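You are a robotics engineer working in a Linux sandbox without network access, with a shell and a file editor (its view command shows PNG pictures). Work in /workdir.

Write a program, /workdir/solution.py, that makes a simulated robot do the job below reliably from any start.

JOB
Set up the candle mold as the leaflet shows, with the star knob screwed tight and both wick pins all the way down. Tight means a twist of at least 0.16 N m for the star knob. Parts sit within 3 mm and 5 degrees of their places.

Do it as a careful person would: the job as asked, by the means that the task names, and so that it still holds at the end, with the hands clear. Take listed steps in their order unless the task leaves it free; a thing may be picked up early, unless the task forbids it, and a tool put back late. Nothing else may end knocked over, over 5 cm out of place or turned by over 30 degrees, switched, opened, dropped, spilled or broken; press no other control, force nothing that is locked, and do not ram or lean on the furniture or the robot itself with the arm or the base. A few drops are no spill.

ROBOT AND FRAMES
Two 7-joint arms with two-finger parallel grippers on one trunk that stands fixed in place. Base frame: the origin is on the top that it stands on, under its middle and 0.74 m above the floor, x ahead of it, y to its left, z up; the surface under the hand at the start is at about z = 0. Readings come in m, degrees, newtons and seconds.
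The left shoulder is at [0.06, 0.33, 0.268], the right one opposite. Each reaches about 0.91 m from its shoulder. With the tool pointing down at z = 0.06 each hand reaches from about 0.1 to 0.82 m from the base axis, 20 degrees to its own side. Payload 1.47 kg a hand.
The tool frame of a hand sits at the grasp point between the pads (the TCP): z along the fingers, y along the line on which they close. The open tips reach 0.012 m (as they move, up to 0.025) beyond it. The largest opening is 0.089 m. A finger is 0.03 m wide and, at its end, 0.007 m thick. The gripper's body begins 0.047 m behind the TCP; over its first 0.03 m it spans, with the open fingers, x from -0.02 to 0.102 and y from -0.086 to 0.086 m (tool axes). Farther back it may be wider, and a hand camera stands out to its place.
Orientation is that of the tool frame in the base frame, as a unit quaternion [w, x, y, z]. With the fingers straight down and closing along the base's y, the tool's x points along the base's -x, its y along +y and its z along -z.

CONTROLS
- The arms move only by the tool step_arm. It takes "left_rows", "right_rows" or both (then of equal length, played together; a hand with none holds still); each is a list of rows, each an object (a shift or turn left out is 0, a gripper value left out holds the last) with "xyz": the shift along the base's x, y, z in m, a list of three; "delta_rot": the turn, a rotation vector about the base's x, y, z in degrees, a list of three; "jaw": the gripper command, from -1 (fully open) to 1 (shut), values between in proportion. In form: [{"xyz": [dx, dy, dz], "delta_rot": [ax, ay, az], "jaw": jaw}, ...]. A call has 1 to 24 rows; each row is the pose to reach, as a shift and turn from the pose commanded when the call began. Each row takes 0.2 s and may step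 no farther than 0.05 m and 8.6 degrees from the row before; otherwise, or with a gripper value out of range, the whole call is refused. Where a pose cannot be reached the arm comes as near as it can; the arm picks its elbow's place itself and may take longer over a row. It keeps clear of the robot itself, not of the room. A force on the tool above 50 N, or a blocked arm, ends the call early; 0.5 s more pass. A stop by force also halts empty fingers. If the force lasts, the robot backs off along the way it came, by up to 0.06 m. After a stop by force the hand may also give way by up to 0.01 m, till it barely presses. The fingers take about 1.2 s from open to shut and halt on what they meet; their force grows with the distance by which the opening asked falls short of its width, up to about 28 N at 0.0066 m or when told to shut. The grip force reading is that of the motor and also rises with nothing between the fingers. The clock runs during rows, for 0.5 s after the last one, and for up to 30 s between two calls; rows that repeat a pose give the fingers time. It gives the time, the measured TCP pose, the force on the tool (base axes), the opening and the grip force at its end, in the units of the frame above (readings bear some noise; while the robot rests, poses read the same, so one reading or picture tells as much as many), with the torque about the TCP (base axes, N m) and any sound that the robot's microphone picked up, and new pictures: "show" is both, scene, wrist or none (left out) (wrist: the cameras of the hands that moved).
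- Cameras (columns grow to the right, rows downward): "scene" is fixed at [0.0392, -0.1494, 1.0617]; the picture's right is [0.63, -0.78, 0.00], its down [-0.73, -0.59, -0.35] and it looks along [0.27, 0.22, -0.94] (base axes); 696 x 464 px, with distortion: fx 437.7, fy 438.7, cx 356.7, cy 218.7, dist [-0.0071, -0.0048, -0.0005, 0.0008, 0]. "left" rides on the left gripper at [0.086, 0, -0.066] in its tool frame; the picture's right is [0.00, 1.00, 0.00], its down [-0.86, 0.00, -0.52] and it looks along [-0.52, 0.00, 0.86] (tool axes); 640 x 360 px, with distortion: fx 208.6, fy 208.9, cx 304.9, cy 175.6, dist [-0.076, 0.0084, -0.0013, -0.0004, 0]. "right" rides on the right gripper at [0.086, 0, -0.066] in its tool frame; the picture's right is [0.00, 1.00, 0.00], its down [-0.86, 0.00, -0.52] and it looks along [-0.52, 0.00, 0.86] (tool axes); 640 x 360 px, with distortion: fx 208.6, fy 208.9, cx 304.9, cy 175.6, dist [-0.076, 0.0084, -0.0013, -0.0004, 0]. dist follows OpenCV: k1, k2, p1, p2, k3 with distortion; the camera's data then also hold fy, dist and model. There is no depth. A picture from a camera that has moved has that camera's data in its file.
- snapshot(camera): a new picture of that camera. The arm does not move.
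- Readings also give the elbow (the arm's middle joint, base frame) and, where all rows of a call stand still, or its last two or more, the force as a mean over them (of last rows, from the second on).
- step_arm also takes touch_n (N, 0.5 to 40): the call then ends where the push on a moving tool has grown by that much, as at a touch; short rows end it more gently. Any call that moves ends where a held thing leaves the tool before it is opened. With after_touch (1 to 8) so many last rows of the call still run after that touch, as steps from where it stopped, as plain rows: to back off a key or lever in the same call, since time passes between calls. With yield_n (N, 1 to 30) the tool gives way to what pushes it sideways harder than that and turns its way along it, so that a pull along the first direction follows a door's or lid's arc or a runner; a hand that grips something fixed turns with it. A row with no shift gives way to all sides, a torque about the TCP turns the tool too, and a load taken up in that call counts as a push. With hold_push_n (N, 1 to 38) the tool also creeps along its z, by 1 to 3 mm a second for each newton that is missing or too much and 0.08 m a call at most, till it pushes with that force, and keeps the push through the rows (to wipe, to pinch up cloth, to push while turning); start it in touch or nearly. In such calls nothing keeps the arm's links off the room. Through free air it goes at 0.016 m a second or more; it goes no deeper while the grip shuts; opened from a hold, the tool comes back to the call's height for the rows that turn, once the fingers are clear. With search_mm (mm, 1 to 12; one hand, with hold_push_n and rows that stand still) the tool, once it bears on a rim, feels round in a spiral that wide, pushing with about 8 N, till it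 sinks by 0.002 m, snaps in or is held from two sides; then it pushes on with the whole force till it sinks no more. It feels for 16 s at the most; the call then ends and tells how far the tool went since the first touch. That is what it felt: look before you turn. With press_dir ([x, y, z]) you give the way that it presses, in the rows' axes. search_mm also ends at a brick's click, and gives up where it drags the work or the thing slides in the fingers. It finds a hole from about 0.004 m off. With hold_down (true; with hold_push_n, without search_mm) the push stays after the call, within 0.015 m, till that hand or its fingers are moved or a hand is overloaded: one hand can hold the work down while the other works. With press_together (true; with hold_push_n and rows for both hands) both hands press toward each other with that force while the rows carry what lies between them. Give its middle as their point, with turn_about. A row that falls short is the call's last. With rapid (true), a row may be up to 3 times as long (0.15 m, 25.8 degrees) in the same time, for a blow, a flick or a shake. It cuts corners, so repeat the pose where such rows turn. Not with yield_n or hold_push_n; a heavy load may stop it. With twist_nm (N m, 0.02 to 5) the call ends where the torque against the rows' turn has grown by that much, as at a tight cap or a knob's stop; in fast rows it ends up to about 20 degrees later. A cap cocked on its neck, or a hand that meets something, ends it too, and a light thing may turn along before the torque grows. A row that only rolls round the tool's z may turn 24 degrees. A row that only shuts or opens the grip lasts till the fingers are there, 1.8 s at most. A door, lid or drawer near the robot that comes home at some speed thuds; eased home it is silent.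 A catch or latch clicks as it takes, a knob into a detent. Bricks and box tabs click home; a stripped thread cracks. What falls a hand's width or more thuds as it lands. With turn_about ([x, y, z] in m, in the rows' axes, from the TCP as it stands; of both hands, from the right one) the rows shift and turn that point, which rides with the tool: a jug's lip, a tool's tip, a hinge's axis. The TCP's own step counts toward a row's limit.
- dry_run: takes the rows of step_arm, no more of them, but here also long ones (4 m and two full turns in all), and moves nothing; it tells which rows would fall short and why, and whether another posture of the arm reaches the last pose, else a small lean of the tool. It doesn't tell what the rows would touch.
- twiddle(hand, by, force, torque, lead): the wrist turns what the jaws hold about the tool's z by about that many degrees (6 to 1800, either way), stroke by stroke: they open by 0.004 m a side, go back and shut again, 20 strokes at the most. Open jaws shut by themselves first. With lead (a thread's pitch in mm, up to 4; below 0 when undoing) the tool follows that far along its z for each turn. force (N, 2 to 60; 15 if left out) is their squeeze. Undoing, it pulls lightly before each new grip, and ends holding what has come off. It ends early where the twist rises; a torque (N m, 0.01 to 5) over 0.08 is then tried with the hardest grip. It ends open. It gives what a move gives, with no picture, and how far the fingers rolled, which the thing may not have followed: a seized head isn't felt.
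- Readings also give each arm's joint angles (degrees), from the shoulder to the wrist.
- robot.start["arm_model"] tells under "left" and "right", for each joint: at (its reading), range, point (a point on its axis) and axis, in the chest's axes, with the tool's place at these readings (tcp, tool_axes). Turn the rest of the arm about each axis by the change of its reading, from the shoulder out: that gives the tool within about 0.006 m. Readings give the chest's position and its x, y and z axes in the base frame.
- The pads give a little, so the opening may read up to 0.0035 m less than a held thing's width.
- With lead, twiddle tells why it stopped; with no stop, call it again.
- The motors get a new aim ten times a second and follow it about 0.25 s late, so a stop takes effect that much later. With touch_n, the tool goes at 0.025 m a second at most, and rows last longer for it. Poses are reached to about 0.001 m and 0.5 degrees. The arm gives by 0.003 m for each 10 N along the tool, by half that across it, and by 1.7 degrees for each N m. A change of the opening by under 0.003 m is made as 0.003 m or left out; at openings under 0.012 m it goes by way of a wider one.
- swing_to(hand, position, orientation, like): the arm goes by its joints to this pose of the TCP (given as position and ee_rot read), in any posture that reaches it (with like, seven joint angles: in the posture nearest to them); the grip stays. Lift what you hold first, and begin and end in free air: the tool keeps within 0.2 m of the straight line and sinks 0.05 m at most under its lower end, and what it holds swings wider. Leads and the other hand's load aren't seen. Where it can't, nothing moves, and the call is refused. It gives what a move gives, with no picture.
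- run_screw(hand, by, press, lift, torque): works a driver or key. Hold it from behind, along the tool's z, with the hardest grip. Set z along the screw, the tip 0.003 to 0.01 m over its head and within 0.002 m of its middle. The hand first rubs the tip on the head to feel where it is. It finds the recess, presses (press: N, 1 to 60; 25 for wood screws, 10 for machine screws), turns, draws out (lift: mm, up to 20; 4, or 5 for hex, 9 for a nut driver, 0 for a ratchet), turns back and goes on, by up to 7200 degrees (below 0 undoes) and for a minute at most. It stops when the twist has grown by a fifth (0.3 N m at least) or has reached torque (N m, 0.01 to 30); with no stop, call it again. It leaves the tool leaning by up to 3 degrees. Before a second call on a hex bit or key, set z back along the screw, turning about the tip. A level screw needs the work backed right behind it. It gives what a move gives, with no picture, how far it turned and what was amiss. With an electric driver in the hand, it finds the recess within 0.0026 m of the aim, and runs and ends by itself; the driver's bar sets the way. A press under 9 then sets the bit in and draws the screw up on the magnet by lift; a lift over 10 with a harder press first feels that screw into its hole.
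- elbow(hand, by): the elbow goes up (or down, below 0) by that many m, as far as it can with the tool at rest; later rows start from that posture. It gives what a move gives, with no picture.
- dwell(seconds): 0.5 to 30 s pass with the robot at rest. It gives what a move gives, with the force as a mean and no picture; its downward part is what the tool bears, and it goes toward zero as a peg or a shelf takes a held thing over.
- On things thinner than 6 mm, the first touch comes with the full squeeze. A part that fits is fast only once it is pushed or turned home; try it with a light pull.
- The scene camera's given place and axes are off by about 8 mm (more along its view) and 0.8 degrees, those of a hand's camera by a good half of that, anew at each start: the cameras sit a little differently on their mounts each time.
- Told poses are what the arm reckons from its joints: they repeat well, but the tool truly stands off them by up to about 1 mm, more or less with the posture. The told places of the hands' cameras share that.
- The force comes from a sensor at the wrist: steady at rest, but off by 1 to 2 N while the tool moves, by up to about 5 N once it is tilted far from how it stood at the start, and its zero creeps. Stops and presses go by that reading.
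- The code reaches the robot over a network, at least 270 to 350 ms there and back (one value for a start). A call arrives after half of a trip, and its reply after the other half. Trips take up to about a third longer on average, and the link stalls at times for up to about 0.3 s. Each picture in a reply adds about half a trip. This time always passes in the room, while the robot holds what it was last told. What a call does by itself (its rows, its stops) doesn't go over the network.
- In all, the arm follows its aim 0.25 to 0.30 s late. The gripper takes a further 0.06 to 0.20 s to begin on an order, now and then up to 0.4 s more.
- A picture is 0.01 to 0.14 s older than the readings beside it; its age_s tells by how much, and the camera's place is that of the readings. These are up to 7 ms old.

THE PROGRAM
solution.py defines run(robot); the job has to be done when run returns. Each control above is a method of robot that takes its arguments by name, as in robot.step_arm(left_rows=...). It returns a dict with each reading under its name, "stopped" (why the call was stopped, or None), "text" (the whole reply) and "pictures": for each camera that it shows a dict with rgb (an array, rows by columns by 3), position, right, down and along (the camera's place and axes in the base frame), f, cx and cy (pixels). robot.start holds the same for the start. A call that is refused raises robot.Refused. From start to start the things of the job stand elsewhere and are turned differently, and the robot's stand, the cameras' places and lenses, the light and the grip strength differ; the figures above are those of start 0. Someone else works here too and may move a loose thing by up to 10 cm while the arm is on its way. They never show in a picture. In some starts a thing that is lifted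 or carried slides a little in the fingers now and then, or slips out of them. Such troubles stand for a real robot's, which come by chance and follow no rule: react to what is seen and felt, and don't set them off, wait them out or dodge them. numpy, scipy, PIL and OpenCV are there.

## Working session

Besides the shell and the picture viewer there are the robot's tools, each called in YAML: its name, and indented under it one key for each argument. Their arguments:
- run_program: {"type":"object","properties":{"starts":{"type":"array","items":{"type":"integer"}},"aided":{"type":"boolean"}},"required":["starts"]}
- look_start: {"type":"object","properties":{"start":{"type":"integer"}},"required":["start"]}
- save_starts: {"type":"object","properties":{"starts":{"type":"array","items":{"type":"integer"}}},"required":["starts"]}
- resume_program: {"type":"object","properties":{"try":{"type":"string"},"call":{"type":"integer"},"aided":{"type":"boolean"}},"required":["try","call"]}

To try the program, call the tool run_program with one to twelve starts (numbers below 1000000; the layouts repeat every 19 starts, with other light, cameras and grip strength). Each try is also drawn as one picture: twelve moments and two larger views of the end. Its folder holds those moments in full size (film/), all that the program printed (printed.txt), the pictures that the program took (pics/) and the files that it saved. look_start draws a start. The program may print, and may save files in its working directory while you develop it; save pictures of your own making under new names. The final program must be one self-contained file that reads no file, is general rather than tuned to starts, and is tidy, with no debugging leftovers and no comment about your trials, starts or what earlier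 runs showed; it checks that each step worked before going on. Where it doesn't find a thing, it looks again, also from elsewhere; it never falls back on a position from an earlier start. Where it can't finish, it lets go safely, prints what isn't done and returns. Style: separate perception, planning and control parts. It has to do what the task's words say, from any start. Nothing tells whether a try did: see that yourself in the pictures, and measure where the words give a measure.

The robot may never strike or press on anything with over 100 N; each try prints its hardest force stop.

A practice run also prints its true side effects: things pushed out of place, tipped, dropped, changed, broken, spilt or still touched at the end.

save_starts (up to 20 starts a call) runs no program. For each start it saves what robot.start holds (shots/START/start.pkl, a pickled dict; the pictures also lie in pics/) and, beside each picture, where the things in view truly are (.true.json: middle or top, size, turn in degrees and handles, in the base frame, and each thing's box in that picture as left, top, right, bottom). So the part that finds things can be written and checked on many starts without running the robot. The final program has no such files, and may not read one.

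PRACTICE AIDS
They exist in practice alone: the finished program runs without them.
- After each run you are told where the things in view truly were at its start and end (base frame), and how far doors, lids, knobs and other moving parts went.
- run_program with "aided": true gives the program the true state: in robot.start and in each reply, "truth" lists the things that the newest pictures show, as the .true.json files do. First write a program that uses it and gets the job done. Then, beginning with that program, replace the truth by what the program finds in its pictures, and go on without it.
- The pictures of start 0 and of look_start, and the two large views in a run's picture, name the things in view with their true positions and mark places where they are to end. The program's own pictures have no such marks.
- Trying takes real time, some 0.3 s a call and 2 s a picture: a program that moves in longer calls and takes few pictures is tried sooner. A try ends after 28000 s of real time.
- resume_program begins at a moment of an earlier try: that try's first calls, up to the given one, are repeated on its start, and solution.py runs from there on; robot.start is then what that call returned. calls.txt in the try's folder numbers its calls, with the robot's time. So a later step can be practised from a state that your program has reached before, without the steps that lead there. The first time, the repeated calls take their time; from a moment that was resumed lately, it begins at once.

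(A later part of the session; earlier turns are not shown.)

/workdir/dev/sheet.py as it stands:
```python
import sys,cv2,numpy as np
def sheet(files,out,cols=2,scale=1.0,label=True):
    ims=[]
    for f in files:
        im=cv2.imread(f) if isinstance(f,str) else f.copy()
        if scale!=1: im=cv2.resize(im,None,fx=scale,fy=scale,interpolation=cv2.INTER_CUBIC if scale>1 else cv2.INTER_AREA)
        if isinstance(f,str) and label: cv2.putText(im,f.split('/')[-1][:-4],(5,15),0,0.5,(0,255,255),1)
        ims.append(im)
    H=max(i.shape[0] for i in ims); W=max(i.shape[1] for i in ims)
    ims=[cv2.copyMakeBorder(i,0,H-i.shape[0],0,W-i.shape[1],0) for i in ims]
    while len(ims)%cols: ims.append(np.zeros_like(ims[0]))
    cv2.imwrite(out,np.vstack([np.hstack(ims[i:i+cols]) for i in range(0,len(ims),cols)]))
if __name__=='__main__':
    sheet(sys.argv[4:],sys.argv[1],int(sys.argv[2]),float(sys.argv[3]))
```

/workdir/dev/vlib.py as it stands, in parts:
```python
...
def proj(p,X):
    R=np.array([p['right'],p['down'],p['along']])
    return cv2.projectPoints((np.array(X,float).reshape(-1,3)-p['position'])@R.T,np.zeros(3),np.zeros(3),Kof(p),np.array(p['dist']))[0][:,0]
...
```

run_program:
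  starts: [19,21,22,23,27,29,32,35,37]
  aided: true

```text
start 19: the program ran to its end; ended at 123 s after 59 calls; force stops 0; side effects: none; picture: runs/009_start19/film.png
truly, at the start (base frame, m): mold base middle [0.261, 0.128, 0.062], turned -85.0 degrees; mold seal middle [0.205, 0.283, 0.018], turned -90.0 degrees; mold tube middle [0.265, 0.37, 0.052], turned -90.0 degrees; wick pin middle [0.273, 0.281, 0.07], turned -90.0 degrees; mold seal middle [0.201, -0.083, 0.018], turned -90.0 degrees; mold tube middle [0.382, -0.258, 0.025], turned 7.0 degrees; wick pin middle [0.269, -0.081, 0.07], turned -90.0 degrees; mold yoke middle [0.332, 0.325, 0.018], turned -90.0 degrees; star knob middle [0.19, -0.202, 0.021], turned 169.0 degrees; candle mold leaflet middle [0.532, 0.119, 0.133], turned -82.0 degrees; star knob board middle [0.257, -0.125, 0.025], turned -90.0 degrees; yoke board middle [0.26, 0.325, 0.025], turned -90.0 degrees
truly, at the end (base frame, m): mold base middle [0.261, 0.128, 0.062], turned -85.0 degrees; mold seal middle [0.205, 0.283, 0.018], turned -90.0 degrees; mold tube middle [0.265, 0.37, 0.052], turned -90.0 degrees; wick pin middle [0.273, 0.281, 0.07], turned -90.0 degrees; mold seal middle [0.201, -0.083, 0.018], turned -90.0 degrees; mold tube middle [0.382, -0.258, 0.025], turned 7.0 degrees; wick pin middle [0.269, -0.081, 0.07], turned -90.0 degrees; mold yoke middle [0.332, 0.325, 0.018], turned -90.0 degrees; star knob middle [0.19, -0.202, 0.021], turned 169.0 degrees; star knob board middle [0.257, -0.125, 0.025], turned -90.0 degrees

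start 21: the program ran to its end; ended at 97 s after 51 calls; force stops 0; side effects: none; picture: runs/009_start21/film.png
truly, at the start (base frame, m): mold base middle [0.493, -0.043, 0.062], turned 7.0 degrees; mold seal middle [0.317, -0.095, 0.018], turned 0.0 degrees; mold tube middle [0.23, -0.035, 0.052], turned 0.0 degrees; wick pin middle [0.319, -0.027, 0.07], turned 0.0 degrees; mold seal middle [0.7, 0.029, 0.018], turned 94.0 degrees; mold tube middle [0.778, -0.114, 0.052], turned -131.0 degrees; wick pin middle [0.681, -0.025, 0.07], turned -5.0 degrees; mold yoke middle [0.275, 0.032, 0.018], turned 0.0 degrees; star knob middle [0.764, 0.008, 0.021], turned 58.0 degrees; candle mold leaflet middle [0.544, 0.224, 0.133], turned -11.0 degrees; yoke board middle [0.275, -0.04, 0.025], turned 0.0 degrees
truly, at the end (base frame, m): mold base middle [0.493, -0.043, 0.062], turned 7.0 degrees; mold seal middle [0.317, -0.095, 0.018], turned 0.0 degrees; mold tube middle [0.23, -0.035, 0.052], turned 0.0 degrees; wick pin middle [0.319, -0.027, 0.07], turned 0.0 degrees; mold seal middle [0.7, 0.029, 0.018], turned 94.0 degrees; mold tube middle [0.698, -0.076, 0.052], turned -132.0 degrees; wick pin middle [0.681, -0.025, 0.07], turned -5.0 degrees; mold yoke middle [0.275, 0.032, 0.018], turned 0.0 degrees; star knob middle [0.764, 0.008, 0.021], turned 58.0 degrees; star knob board middle [0.724, -0.04, 0.025], turned -5.0 degrees; candle mold leaflet middle [0.544, 0.224, 0.133], turned -11.0 degrees; yoke board middle [0.275, -0.04, 0.025], turned 0.0 degrees
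short knob 0.0029072110432478075
moved tube

start 22: the program ran to its end; ended at 103 s after 54 calls; force stops 0; side effects: none; picture: runs/009_start22/film.png
truly, at the start (base frame, m): mold base middle [0.48, -0.043, 0.062], turned 2.0 degrees; mold seal middle [0.267, -0.095, 0.018], turned 0.0 degrees; mold tube middle [0.18, -0.035, 0.052], turned 0.0 degrees; wick pin middle [0.269, -0.027, 0.07], turned 0.0 degrees; mold seal middle [0.662, -0.084, 0.018], turned 120.0 degrees; mold tube middle [0.811, -0.157, 0.024], turned -129.0 degrees; wick pin middle [0.64, -0.028, 0.07], turned 0.0 degrees; mold yoke middle [0.225, 0.032, 0.018], turned 0.0 degrees; star knob middle [0.702, 0.044, 0.021], turned -121.0 degrees; candle mold leaflet middle [0.539, 0.223, 0.133], turned -11.0 degrees; yoke board middle [0.225, -0.04, 0.025], turned 0.0 degrees; star knob board middle [0.684, -0.039, 0.025], turned 0.0 degrees
truly, at the end (base frame, m): mold base middle [0.48, -0.043, 0.062], turned 2.0 degrees; mold seal middle [0.267, -0.095, 0.018], turned 0.0 degrees; mold tube middle [0.18, -0.035, 0.052], turned 0.0 degrees; wick pin middle [0.269, -0.027, 0.07], turned 0.0 degrees; mold seal middle [0.662, -0.084, 0.018], turned 120.0 degrees; mold tube middle [0.811, -0.157, 0.024], turned -129.0 degrees; wick pin middle [0.64, -0.028, 0.07], turned 0.0 degrees; mold yoke middle [0.225, 0.032, 0.018], turned 0.0 degrees; star knob middle [0.702, 0.044, 0.021], turned -121.0 degrees; yoke board middle [0.225, -0.04, 0.025], turned 0.0 degrees; candle mold leaflet middle [0.539, 0.223, 0.133], turned -11.0 degrees

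start 23: the program ran to its end; ended at 91 s after 49 calls; force stops 0; side effects: none; picture: runs/009_start23/film.png
truly, at the start (base frame, m): mold base middle [0.48, -0.054, 0.062], turned -18.0 degrees; mold seal middle [0.317, -0.095, 0.018], turned 0.0 degrees; mold tube middle [0.23, -0.035, 0.052], turned 0.0 degrees; wick pin middle [0.319, -0.027, 0.07], turned 0.0 degrees; mold seal middle [0.712, -0.091, 0.018], turned 142.0 degrees; mold tube middle [0.846, 0.093, 0.025], turned -48.0 degrees; wick pin middle [0.681, -0.029, 0.07], turned 0.0 degrees; mold yoke middle [0.275, 0.032, 0.018], turned 0.0 degrees; star knob middle [0.691, 0.026, 0.021], turned -131.0 degrees; candle mold leaflet middle [0.562, 0.195, 0.133], turned -5.0 degrees; yoke board middle [0.275, -0.04, 0.025], turned 0.0 degrees; star knob board middle [0.725, -0.04, 0.025], turned 0.0 degrees
truly, at the end (base frame, m): mold base middle [0.48, -0.054, 0.062], turned -18.0 degrees; mold seal middle [0.317, -0.095, 0.018], turned 0.0 degrees; mold tube middle [0.23, -0.035, 0.052], turned 0.0 degrees; wick pin middle [0.319, -0.027, 0.07], turned 0.0 degrees; mold seal middle [0.712, -0.091, 0.018], turned 142.0 degrees; mold tube middle [0.846, 0.093, 0.025], turned -48.0 degrees; wick pin middle [0.681, -0.029, 0.07], turned 0.0 degrees; mold yoke middle [0.275, 0.032, 0.018], turned 0.0 degrees; star knob middle [0.691, 0.026, 0.021], turned -131.0 degrees; star knob board middle [0.725, -0.04, 0.025], turned 0.0 degrees; candle mold leaflet middle [0.562, 0.195, 0.133], turned -5.0 degrees; yoke board middle [0.275, -0.04, 0.025], turned 0.0 degrees
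no plan tube [0.87758366 0.12143805 0.025     ]

start 27: the program ran to its end; ended at 121 s after 59 calls; force stops 0; side effects: none; picture: runs/009_start27/film.png
truly, at the start (base frame, m): mold base middle [0.25, 0.118, 0.062], turned -73.0 degrees; mold seal middle [0.205, 0.283, 0.018], turned -90.0 degrees; mold tube middle [0.265, 0.37, 0.052], turned -90.0 degrees; wick pin middle [0.273, 0.281, 0.07], turned -90.0 degrees; mold seal middle [0.163, -0.13, 0.018], turned 144.0 degrees; mold tube middle [0.377, -0.259, 0.024], turned -147.0 degrees; wick pin middle [0.271, -0.081, 0.07], turned -90.0 degrees; mold yoke middle [0.332, 0.325, 0.018], turned -90.0 degrees; star knob middle [0.34, -0.111, 0.021], turned -33.0 degrees; candle mold leaflet middle [0.505, -0.004, 0.133], turned -91.0 degrees; star knob board middle [0.26, -0.125, 0.025], turned -90.0 degrees; yoke board middle [0.26, 0.325, 0.025], turned -90.0 degrees
truly, at the end (base frame, m): mold base middle [0.25, 0.118, 0.062], turned -73.0 degrees; mold seal middle [0.205, 0.283, 0.018], turned -90.0 degrees; mold tube middle [0.265, 0.37, 0.052], turned -90.0 degrees; wick pin middle [0.273, 0.281, 0.07], turned -90.0 degrees; mold seal middle [0.163, -0.13, 0.018], turned 144.0 degrees; mold tube middle [0.377, -0.259, 0.024], turned -147.0 degrees; wick pin middle [0.271, -0.081, 0.07], turned -90.0 degrees; mold yoke middle [0.332, 0.325, 0.018], turned -90.0 degrees; star knob middle [0.34, -0.111, 0.021], turned -33.0 degrees; star knob board middle [0.26, -0.125, 0.025], turned -90.0 degrees; candle mold leaflet middle [0.505, -0.004, 0.133], turned -91.0 degrees

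start 29: the program ran to its end; ended at 121 s after 59 calls; force stops 0; side effects: none; picture: runs/009_start29/film.png
truly, at the start (base frame, m): mold base middle [0.26, 0.125, 0.062], turned -113.0 degrees; mold seal middle [0.205, 0.283, 0.018], turned -90.0 degrees; mold tube middle [0.265, 0.37, 0.052], turned -90.0 degrees; wick pin middle [0.273, 0.281, 0.07], turned -90.0 degrees; mold seal middle [0.363, -0.201, 0.016], turned 103.0 degrees; mold tube middle [0.246, -0.267, 0.024], turned -179.0 degrees; wick pin middle [0.271, -0.081, 0.07], turned -90.0 degrees; mold yoke middle [0.332, 0.325, 0.018], turned -90.0 degrees; star knob middle [0.169, -0.191, 0.021], turned 149.0 degrees; candle mold leaflet middle [0.518, 0.163, 0.133], turned -89.0 degrees; star knob board middle [0.26, -0.125, 0.025], turned -90.0 degrees; yoke board middle [0.26, 0.325, 0.025], turned -90.0 degrees
truly, at the end (base frame, m): mold base middle [0.26, 0.125, 0.062], turned -113.0 degrees; mold seal middle [0.205, 0.283, 0.018], turned -90.0 degrees; mold tube middle [0.265, 0.37, 0.052], turned -90.0 degrees; wick pin middle [0.273, 0.281, 0.07], turned -90.0 degrees; mold seal middle [0.363, -0.201, 0.016], turned 103.0 degrees; mold tube middle [0.246, -0.267, 0.024], turned -179.0 degrees; wick pin middle [0.271, -0.081, 0.07], turned -90.0 degrees; mold yoke middle [0.332, 0.325, 0.018], turned -90.0 degrees; star knob middle [0.169, -0.191, 0.021], turned 149.0 degrees; star knob board middle [0.26, -0.125, 0.025], turned -90.0 degrees

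start 32: the program ran to its end; ended at 92 s after 46 calls; force stops 0; side effects: none; picture: runs/009_start32/film.png
truly, at the start (base frame, m): mold base middle [0.487, -0.044, 0.062], turned -22.0 degrees; mold seal middle [0.317, -0.095, 0.018], turned 0.0 degrees; mold tube middle [0.23, -0.035, 0.052], turned 0.0 degrees; wick pin middle [0.319, -0.027, 0.07], turned 0.0 degrees; mold seal middle [0.708, -0.127, 0.018], turned 100.0 degrees; mold tube middle [0.711, 0.034, 0.052], turned 6.0 degrees; wick pin middle [0.681, -0.029, 0.07], turned 0.0 degrees; mold yoke middle [0.275, 0.032, 0.018], turned 0.0 degrees; star knob middle [0.822, 0.026, 0.014], turned 127.0 degrees; candle mold leaflet middle [0.581, 0.185, 0.133], turned 0.0 degrees; yoke board middle [0.275, -0.04, 0.025], turned 0.0 degrees; star knob board middle [0.725, -0.04, 0.025], turned 0.0 degrees
truly, at the end (base frame, m): mold base middle [0.487, -0.044, 0.062], turned -22.0 degrees; mold seal middle [0.317, -0.095, 0.018], turned 0.0 degrees; mold tube middle [0.23, -0.035, 0.052], turned 0.0 degrees; wick pin middle [0.319, -0.027, 0.07], turned 0.0 degrees; mold seal middle [0.708, -0.127, 0.018], turned 100.0 degrees; mold tube middle [0.711, 0.034, 0.052], turned 6.0 degrees; wick pin middle [0.681, -0.029, 0.07], turned 0.0 degrees; mold yoke middle [0.275, 0.032, 0.018], turned 0.0 degrees; star knob middle [0.822, 0.026, 0.014], turned 127.0 degrees; star knob board middle [0.725, -0.04, 0.025], turned 0.0 degrees; candle mold leaflet middle [0.581, 0.185, 0.133], turned 0.0 degrees; yoke board middle [0.275, -0.04, 0.025], turned 0.0 degrees
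no plan knob [0.81456974 0.0204009  0.00724047]

start 35: the program ran to its end; ended at 102 s after 52 calls; force stops 0; side effects: none; picture: runs/009_start35/film.png
truly, at the start (base frame, m): mold base middle [0.492, 0.036, 0.062], turned -178.0 degrees; mold seal middle [0.683, 0.095, 0.018], turned 180.0 degrees; mold tube middle [0.77, 0.035, 0.052], turned 180.0 degrees; wick pin middle [0.681, 0.027, 0.07], turned 180.0 degrees; mold seal middle [0.297, 0.144, 0.015], turned 101.0 degrees; mold tube middle [0.263, 0.054, 0.052], turned 125.0 degrees; wick pin middle [0.319, 0.029, 0.07], turned -180.0 degrees; mold yoke middle [0.725, -0.032, 0.018], turned 180.0 degrees; star knob middle [0.203, -0.026, 0.021], turned -68.0 degrees; candle mold leaflet middle [0.606, -0.19, 0.133], turned 176.0 degrees; star knob board middle [0.275, 0.04, 0.025], turned 180.0 degrees
truly, at the end (base frame, m): mold base middle [0.492, 0.036, 0.062], turned -178.0 degrees; mold seal middle [0.683, 0.095, 0.018], turned 180.0 degrees; mold tube middle [0.77, 0.035, 0.052], turned 180.0 degrees; wick pin middle [0.681, 0.027, 0.07], turned 180.0 degrees; mold seal middle [0.297, 0.144, 0.015], turned 101.0 degrees; mold tube middle [0.263, 0.054, 0.052], turned 125.0 degrees; wick pin middle [0.319, 0.029, 0.07], turned -180.0 degrees; mold yoke middle [0.725, -0.032, 0.018], turned 180.0 degrees; star knob middle [0.203, -0.026, 0.021], turned -68.0 degrees; yoke board middle [0.725, 0.04, 0.025], turned 180.0 degrees; candle mold leaflet middle [0.606, -0.19, 0.133], turned 176.0 degrees

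start 37: the program ran to its end; ended at 114 s after 51 calls; force stops 0; side effects: none; picture: runs/009_start37/film.png
truly, at the start (base frame, m): mold base middle [0.256, 0.129, 0.062], turned -80.0 degrees; mold seal middle [0.205, 0.283, 0.018], turned -90.0 degrees; mold tube middle [0.265, 0.37, 0.052], turned -90.0 degrees; wick pin middle [0.273, 0.281, 0.07], turned -90.0 degrees; mold seal middle [0.161, -0.202, 0.018], turned -91.0 degrees; mold tube middle [0.285, -0.209, 0.052], turned 106.0 degrees; wick pin middle [0.267, -0.098, 0.07], turned -92.0 degrees; mold yoke middle [0.332, 0.325, 0.018], turned -90.0 degrees; star knob middle [0.377, -0.106, 0.016], turned 104.0 degrees; candle mold leaflet middle [0.532, 0.073, 0.133], turned -85.0 degrees; star knob board middle [0.255, -0.142, 0.025], turned -92.0 degrees; yoke board middle [0.26, 0.325, 0.025], turned -90.0 degrees
truly, at the end (base frame, m): mold base middle [0.256, 0.129, 0.062], turned -80.0 degrees; mold seal middle [0.205, 0.283, 0.018], turned -90.0 degrees; mold tube middle [0.265, 0.37, 0.052], turned -90.0 degrees; wick pin middle [0.273, 0.281, 0.07], turned -90.0 degrees; mold seal middle [0.161, -0.202, 0.018], turned -91.0 degrees; mold tube middle [0.285, -0.209, 0.052], turned 106.0 degrees; mold yoke middle [0.332, 0.325, 0.018], turned -90.0 degrees; star knob middle [0.377, -0.106, 0.016], turned 104.0 degrees; yoke board middle [0.26, 0.325, 0.025], turned -90.0 degrees; candle mold leaflet middle [0.532, 0.073, 0.133], turned -85.0 degrees
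no plan knob [ 0.3658416 -0.1087821  0.016    ]
```

```bash
cd /workdir; cat > dev/data.py <<'E'
import pickle,glob,sys,json,numpy as np,cv2
sys.path.insert(0,'/workdir/dev')
from sheet import sheet
np.set_printoptions(precision=4,suppress=True,linewidth=200)
def load(run):
    fs=sorted(glob.glob(f'/workdir/runs/{run}/view*.pkl'))
    return [pickle.load(open(f,'rb')) for f in fs] if fs else pickle.load(open(f'/workdir/runs/{run}/log.pkl','rb'))
def tile(ims,cols,out):
    ims=list(ims)
    while len(ims)%cols: ims.append(np.zeros_like(ims[0]))
    cv2.imwrite(out,np.vstack([np.hstack(ims[i:i+cols]) for i in range(0,len(ims),cols)])[:,:,::-1])
RUNS=sorted(r.split('/')[-1] for r in glob.glob('/workdir/runs/009*'))
E
cd dev; python3 - <<'E'
from data import *
tile([load(r)[i]['pic']['rgb'] for r,i in zip(RUNS,[0,1,6,1,5,1,6,1,0])],3,'/tmp/a.png')
E
```

```text
(no output)
```

View /tmp/a.png

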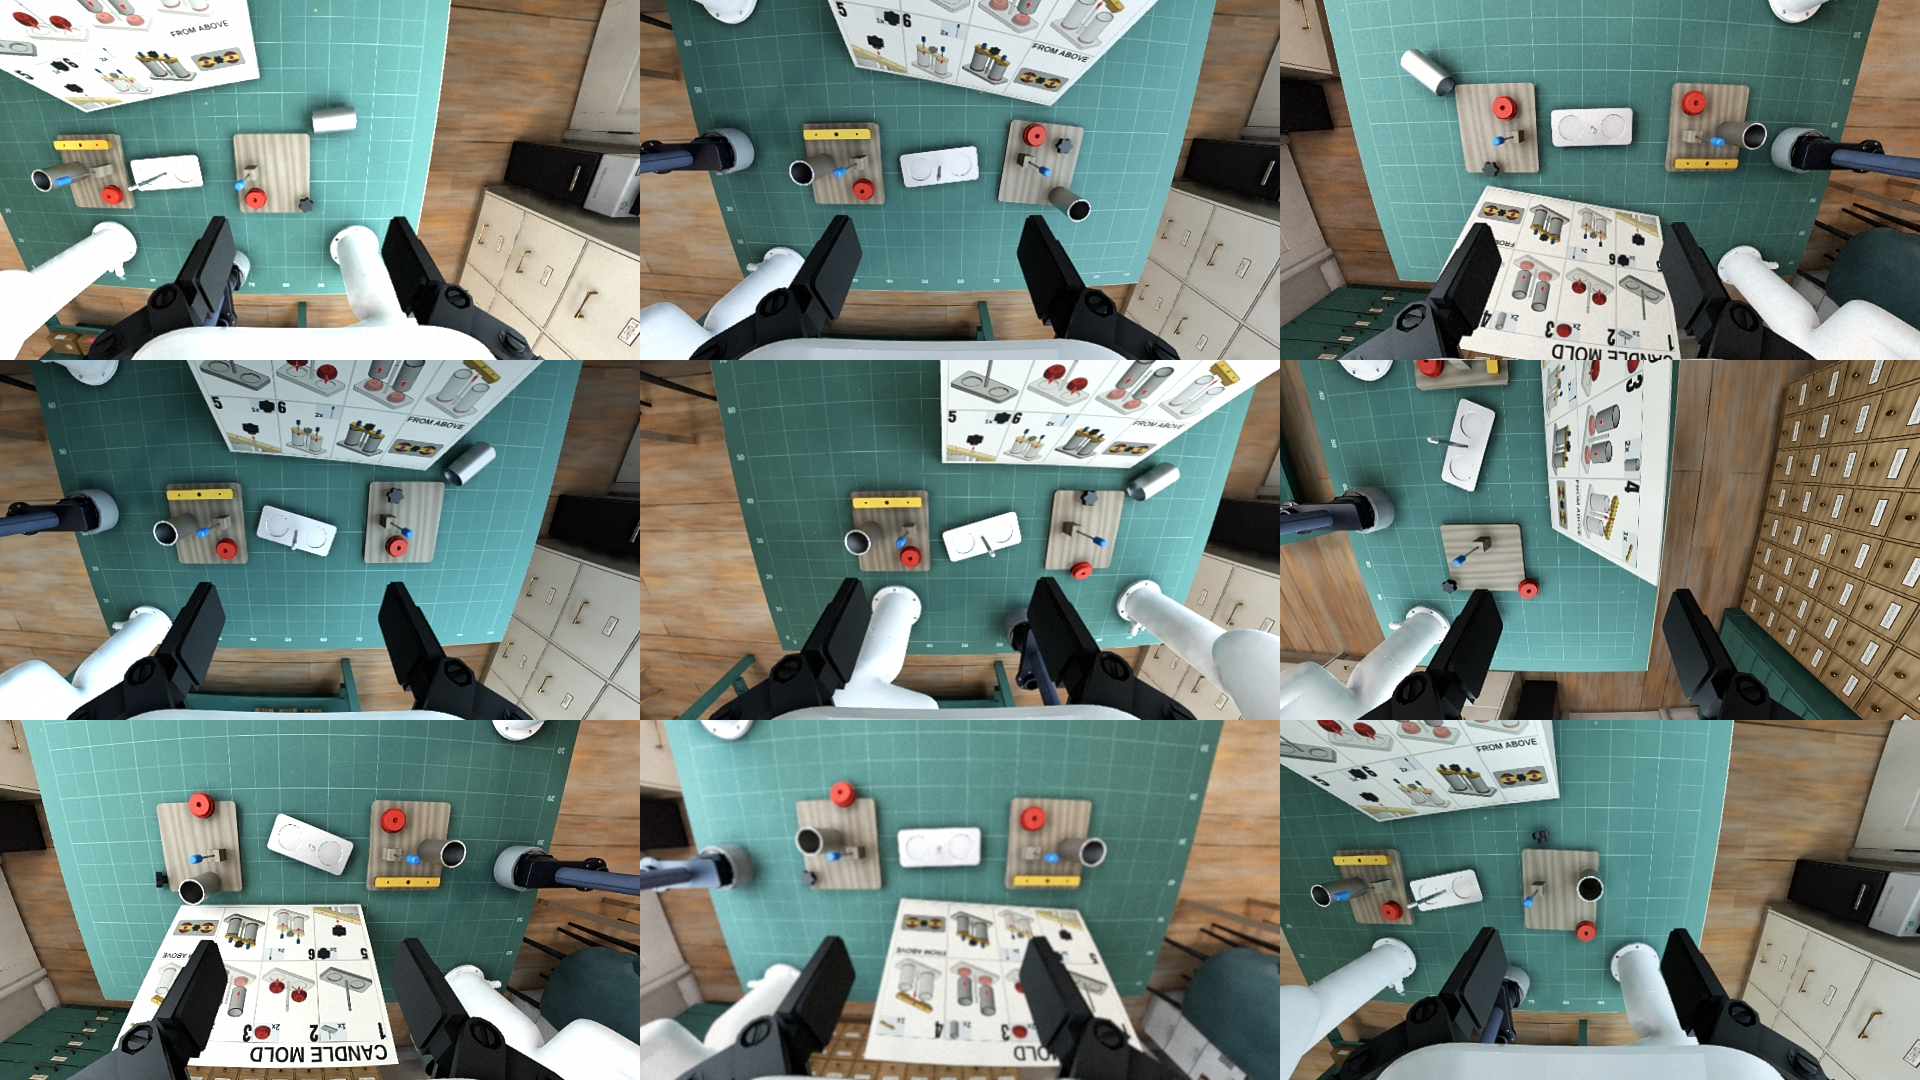

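```bash
cd /workdir/dev; cat > c1.py <<'E'
from data import *
from vlib import proj
import collections
S=collections.defaultdict(list)
for r in RUNS+['007_start5','007_start7','007_start10']:
    for v in load(r):
        if v['tag'] not in('survey','cal') and 'hover' not in v['tag']: continue
        p=v['pic']; im=p['rgb'].astype(float); R,G,B=im.transpose(2,0,1)
        m=((G-R)/(im.max(2)+10)>0.2)&(abs(G-B)<0.25*G); level=np.median(G[m]); S['matmed'].append(np.r_[np.median(im[m],0),level])
        for t in v['truth']:
            k=t['name'].split()[-1]; c=np.array(t['centre']); a=np.radians(t['yaw']); ex=np.array([np.cos(a),np.sin(a),0]); ey=np.array([-ex[1],ex[0],0]); z=np.array([0,0,1.])
            P={'seal':[c+0.009*z+0.012*ex],'knob':[c+0.008*z],'pin':[c+0.05*z],'yoke':[c+0.009*z+0.025*ex],'base':[c*(1,1,0)+0.012*z+0.07*ex+0.025*ey],'board':[c*(1,1,0)+0.009*z+0.07*ey],'tube':[c+0.024*z if t['tilt']>45 else c+0.042*z],'leaflet':[c*(1,1,0)-0.085*ey+0.02*z+0.02*ex]}[k]
            if k=='tube' and t['tilt']>45: k='lying'
            for u in proj(p,P):
                if 5<u[0]<635 and 5<u[1]<205 and (P[0]-p['position'])@p['along']>0.1: S[k].append(np.r_[im[int(u[1]+.5),int(u[0]+.5)],level])
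for k,a in S.items():
    a=np.array(a); R,G,B,L=a.T; T=a[:,:3].max(1)+10
    f={'max/L':(T-10)/L,'min/L':a[:,:3].min(1)/L,'g-r':(G-R)/T,'g-b':(G-B)/T}
    print(k,len(a),' '.join(n+' '+str(np.percentile(x,[2,10,50,90,98]).round(2).tolist()) for n,x in f.items()))
print(np.percentile(np.array(S['matmed'])[:,3],[0,10,50,90,100]))
E
python3 c1.py
```

```text
matmed 198 max/L [1.0, 1.0, 1.0, 1.0, 1.01] min/L [0.56, 0.59, 0.62, 0.64, 0.66] g-r [0.32, 0.33, 0.35, 0.37, 0.4] g-b [-0.01, 0.01, 0.04, 0.08, 0.1]
base 147 max/L [1.37, 1.58, 2.04, 2.5, 2.79] min/L [1.32, 1.55, 1.98, 2.39, 2.72] g-r [-0.04, -0.02, 0.0, 0.04, 0.08] g-b [-0.06, -0.03, 0.0, 0.01, 0.03]
seal 213 max/L [0.86, 1.33, 1.78, 2.16, 2.4] min/L [0.1, 0.37, 0.51, 0.8, 0.96] g-r [-0.76, -0.69, -0.63, -0.54, -0.09] g-b [0.0, 0.03, 0.05, 0.06, 0.07]
tube 86 max/L [0.08, 0.12, 0.26, 0.6, 0.75] min/L [0.05, 0.07, 0.23, 0.5, 0.66] g-r [-0.15, -0.1, 0.03, 0.11, 0.15] g-b [-0.12, -0.08, 0.0, 0.14, 0.18]
pin 134 max/L [0.74, 0.97, 1.69, 2.13, 2.59] min/L [0.06, 0.16, 0.52, 0.97, 1.24] g-r [0.04, 0.21, 0.34, 0.4, 0.43] g-b [-0.48, -0.44, -0.33, -0.16, 0.0]
lying 25 max/L [1.06, 1.32, 1.84, 2.37, 2.51] min/L [0.96, 1.28, 1.8, 2.31, 2.44] g-r [-0.03, -0.02, 0.0, 0.03, 0.07] g-b [-0.04, -0.01, 0.0, 0.02, 0.03]
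yoke 97 max/L [1.35, 1.58, 1.92, 2.5, 2.79] min/L [0.43, 0.5, 0.65, 1.03, 1.44] g-r [-0.21, -0.18, -0.14, -0.07, 0.01] g-b [0.24, 0.42, 0.49, 0.51, 0.55]
knob 84 max/L [0.19, 0.35, 0.69, 1.18, 1.46] min/L [0.11, 0.29, 0.56, 0.99, 1.22] g-r [0.01, 0.05, 0.09, 0.13, 0.21] g-b [-0.15, -0.1, -0.07, 0.0, 0.04]
board 169 max/L [0.48, 0.76, 1.38, 2.15, 2.52] min/L [0.0, 0.35, 0.82, 1.23, 1.48] g-r [-0.3, -0.21, -0.08, -0.01, 0.08] g-b [0.0, 0.05, 0.16, 0.5, 0.63]
leaflet 77 max/L [1.42, 1.7, 1.94, 2.37, 2.53] min/L [1.33, 1.65, 1.86, 2.24, 2.39] g-r [-0.03, -0.02, 0.01, 0.04, 0.09] g-b [-0.02, 0.0, 0.03, 0.05, 0.06]
[ 71.  89. 117. 147. 186.]
```

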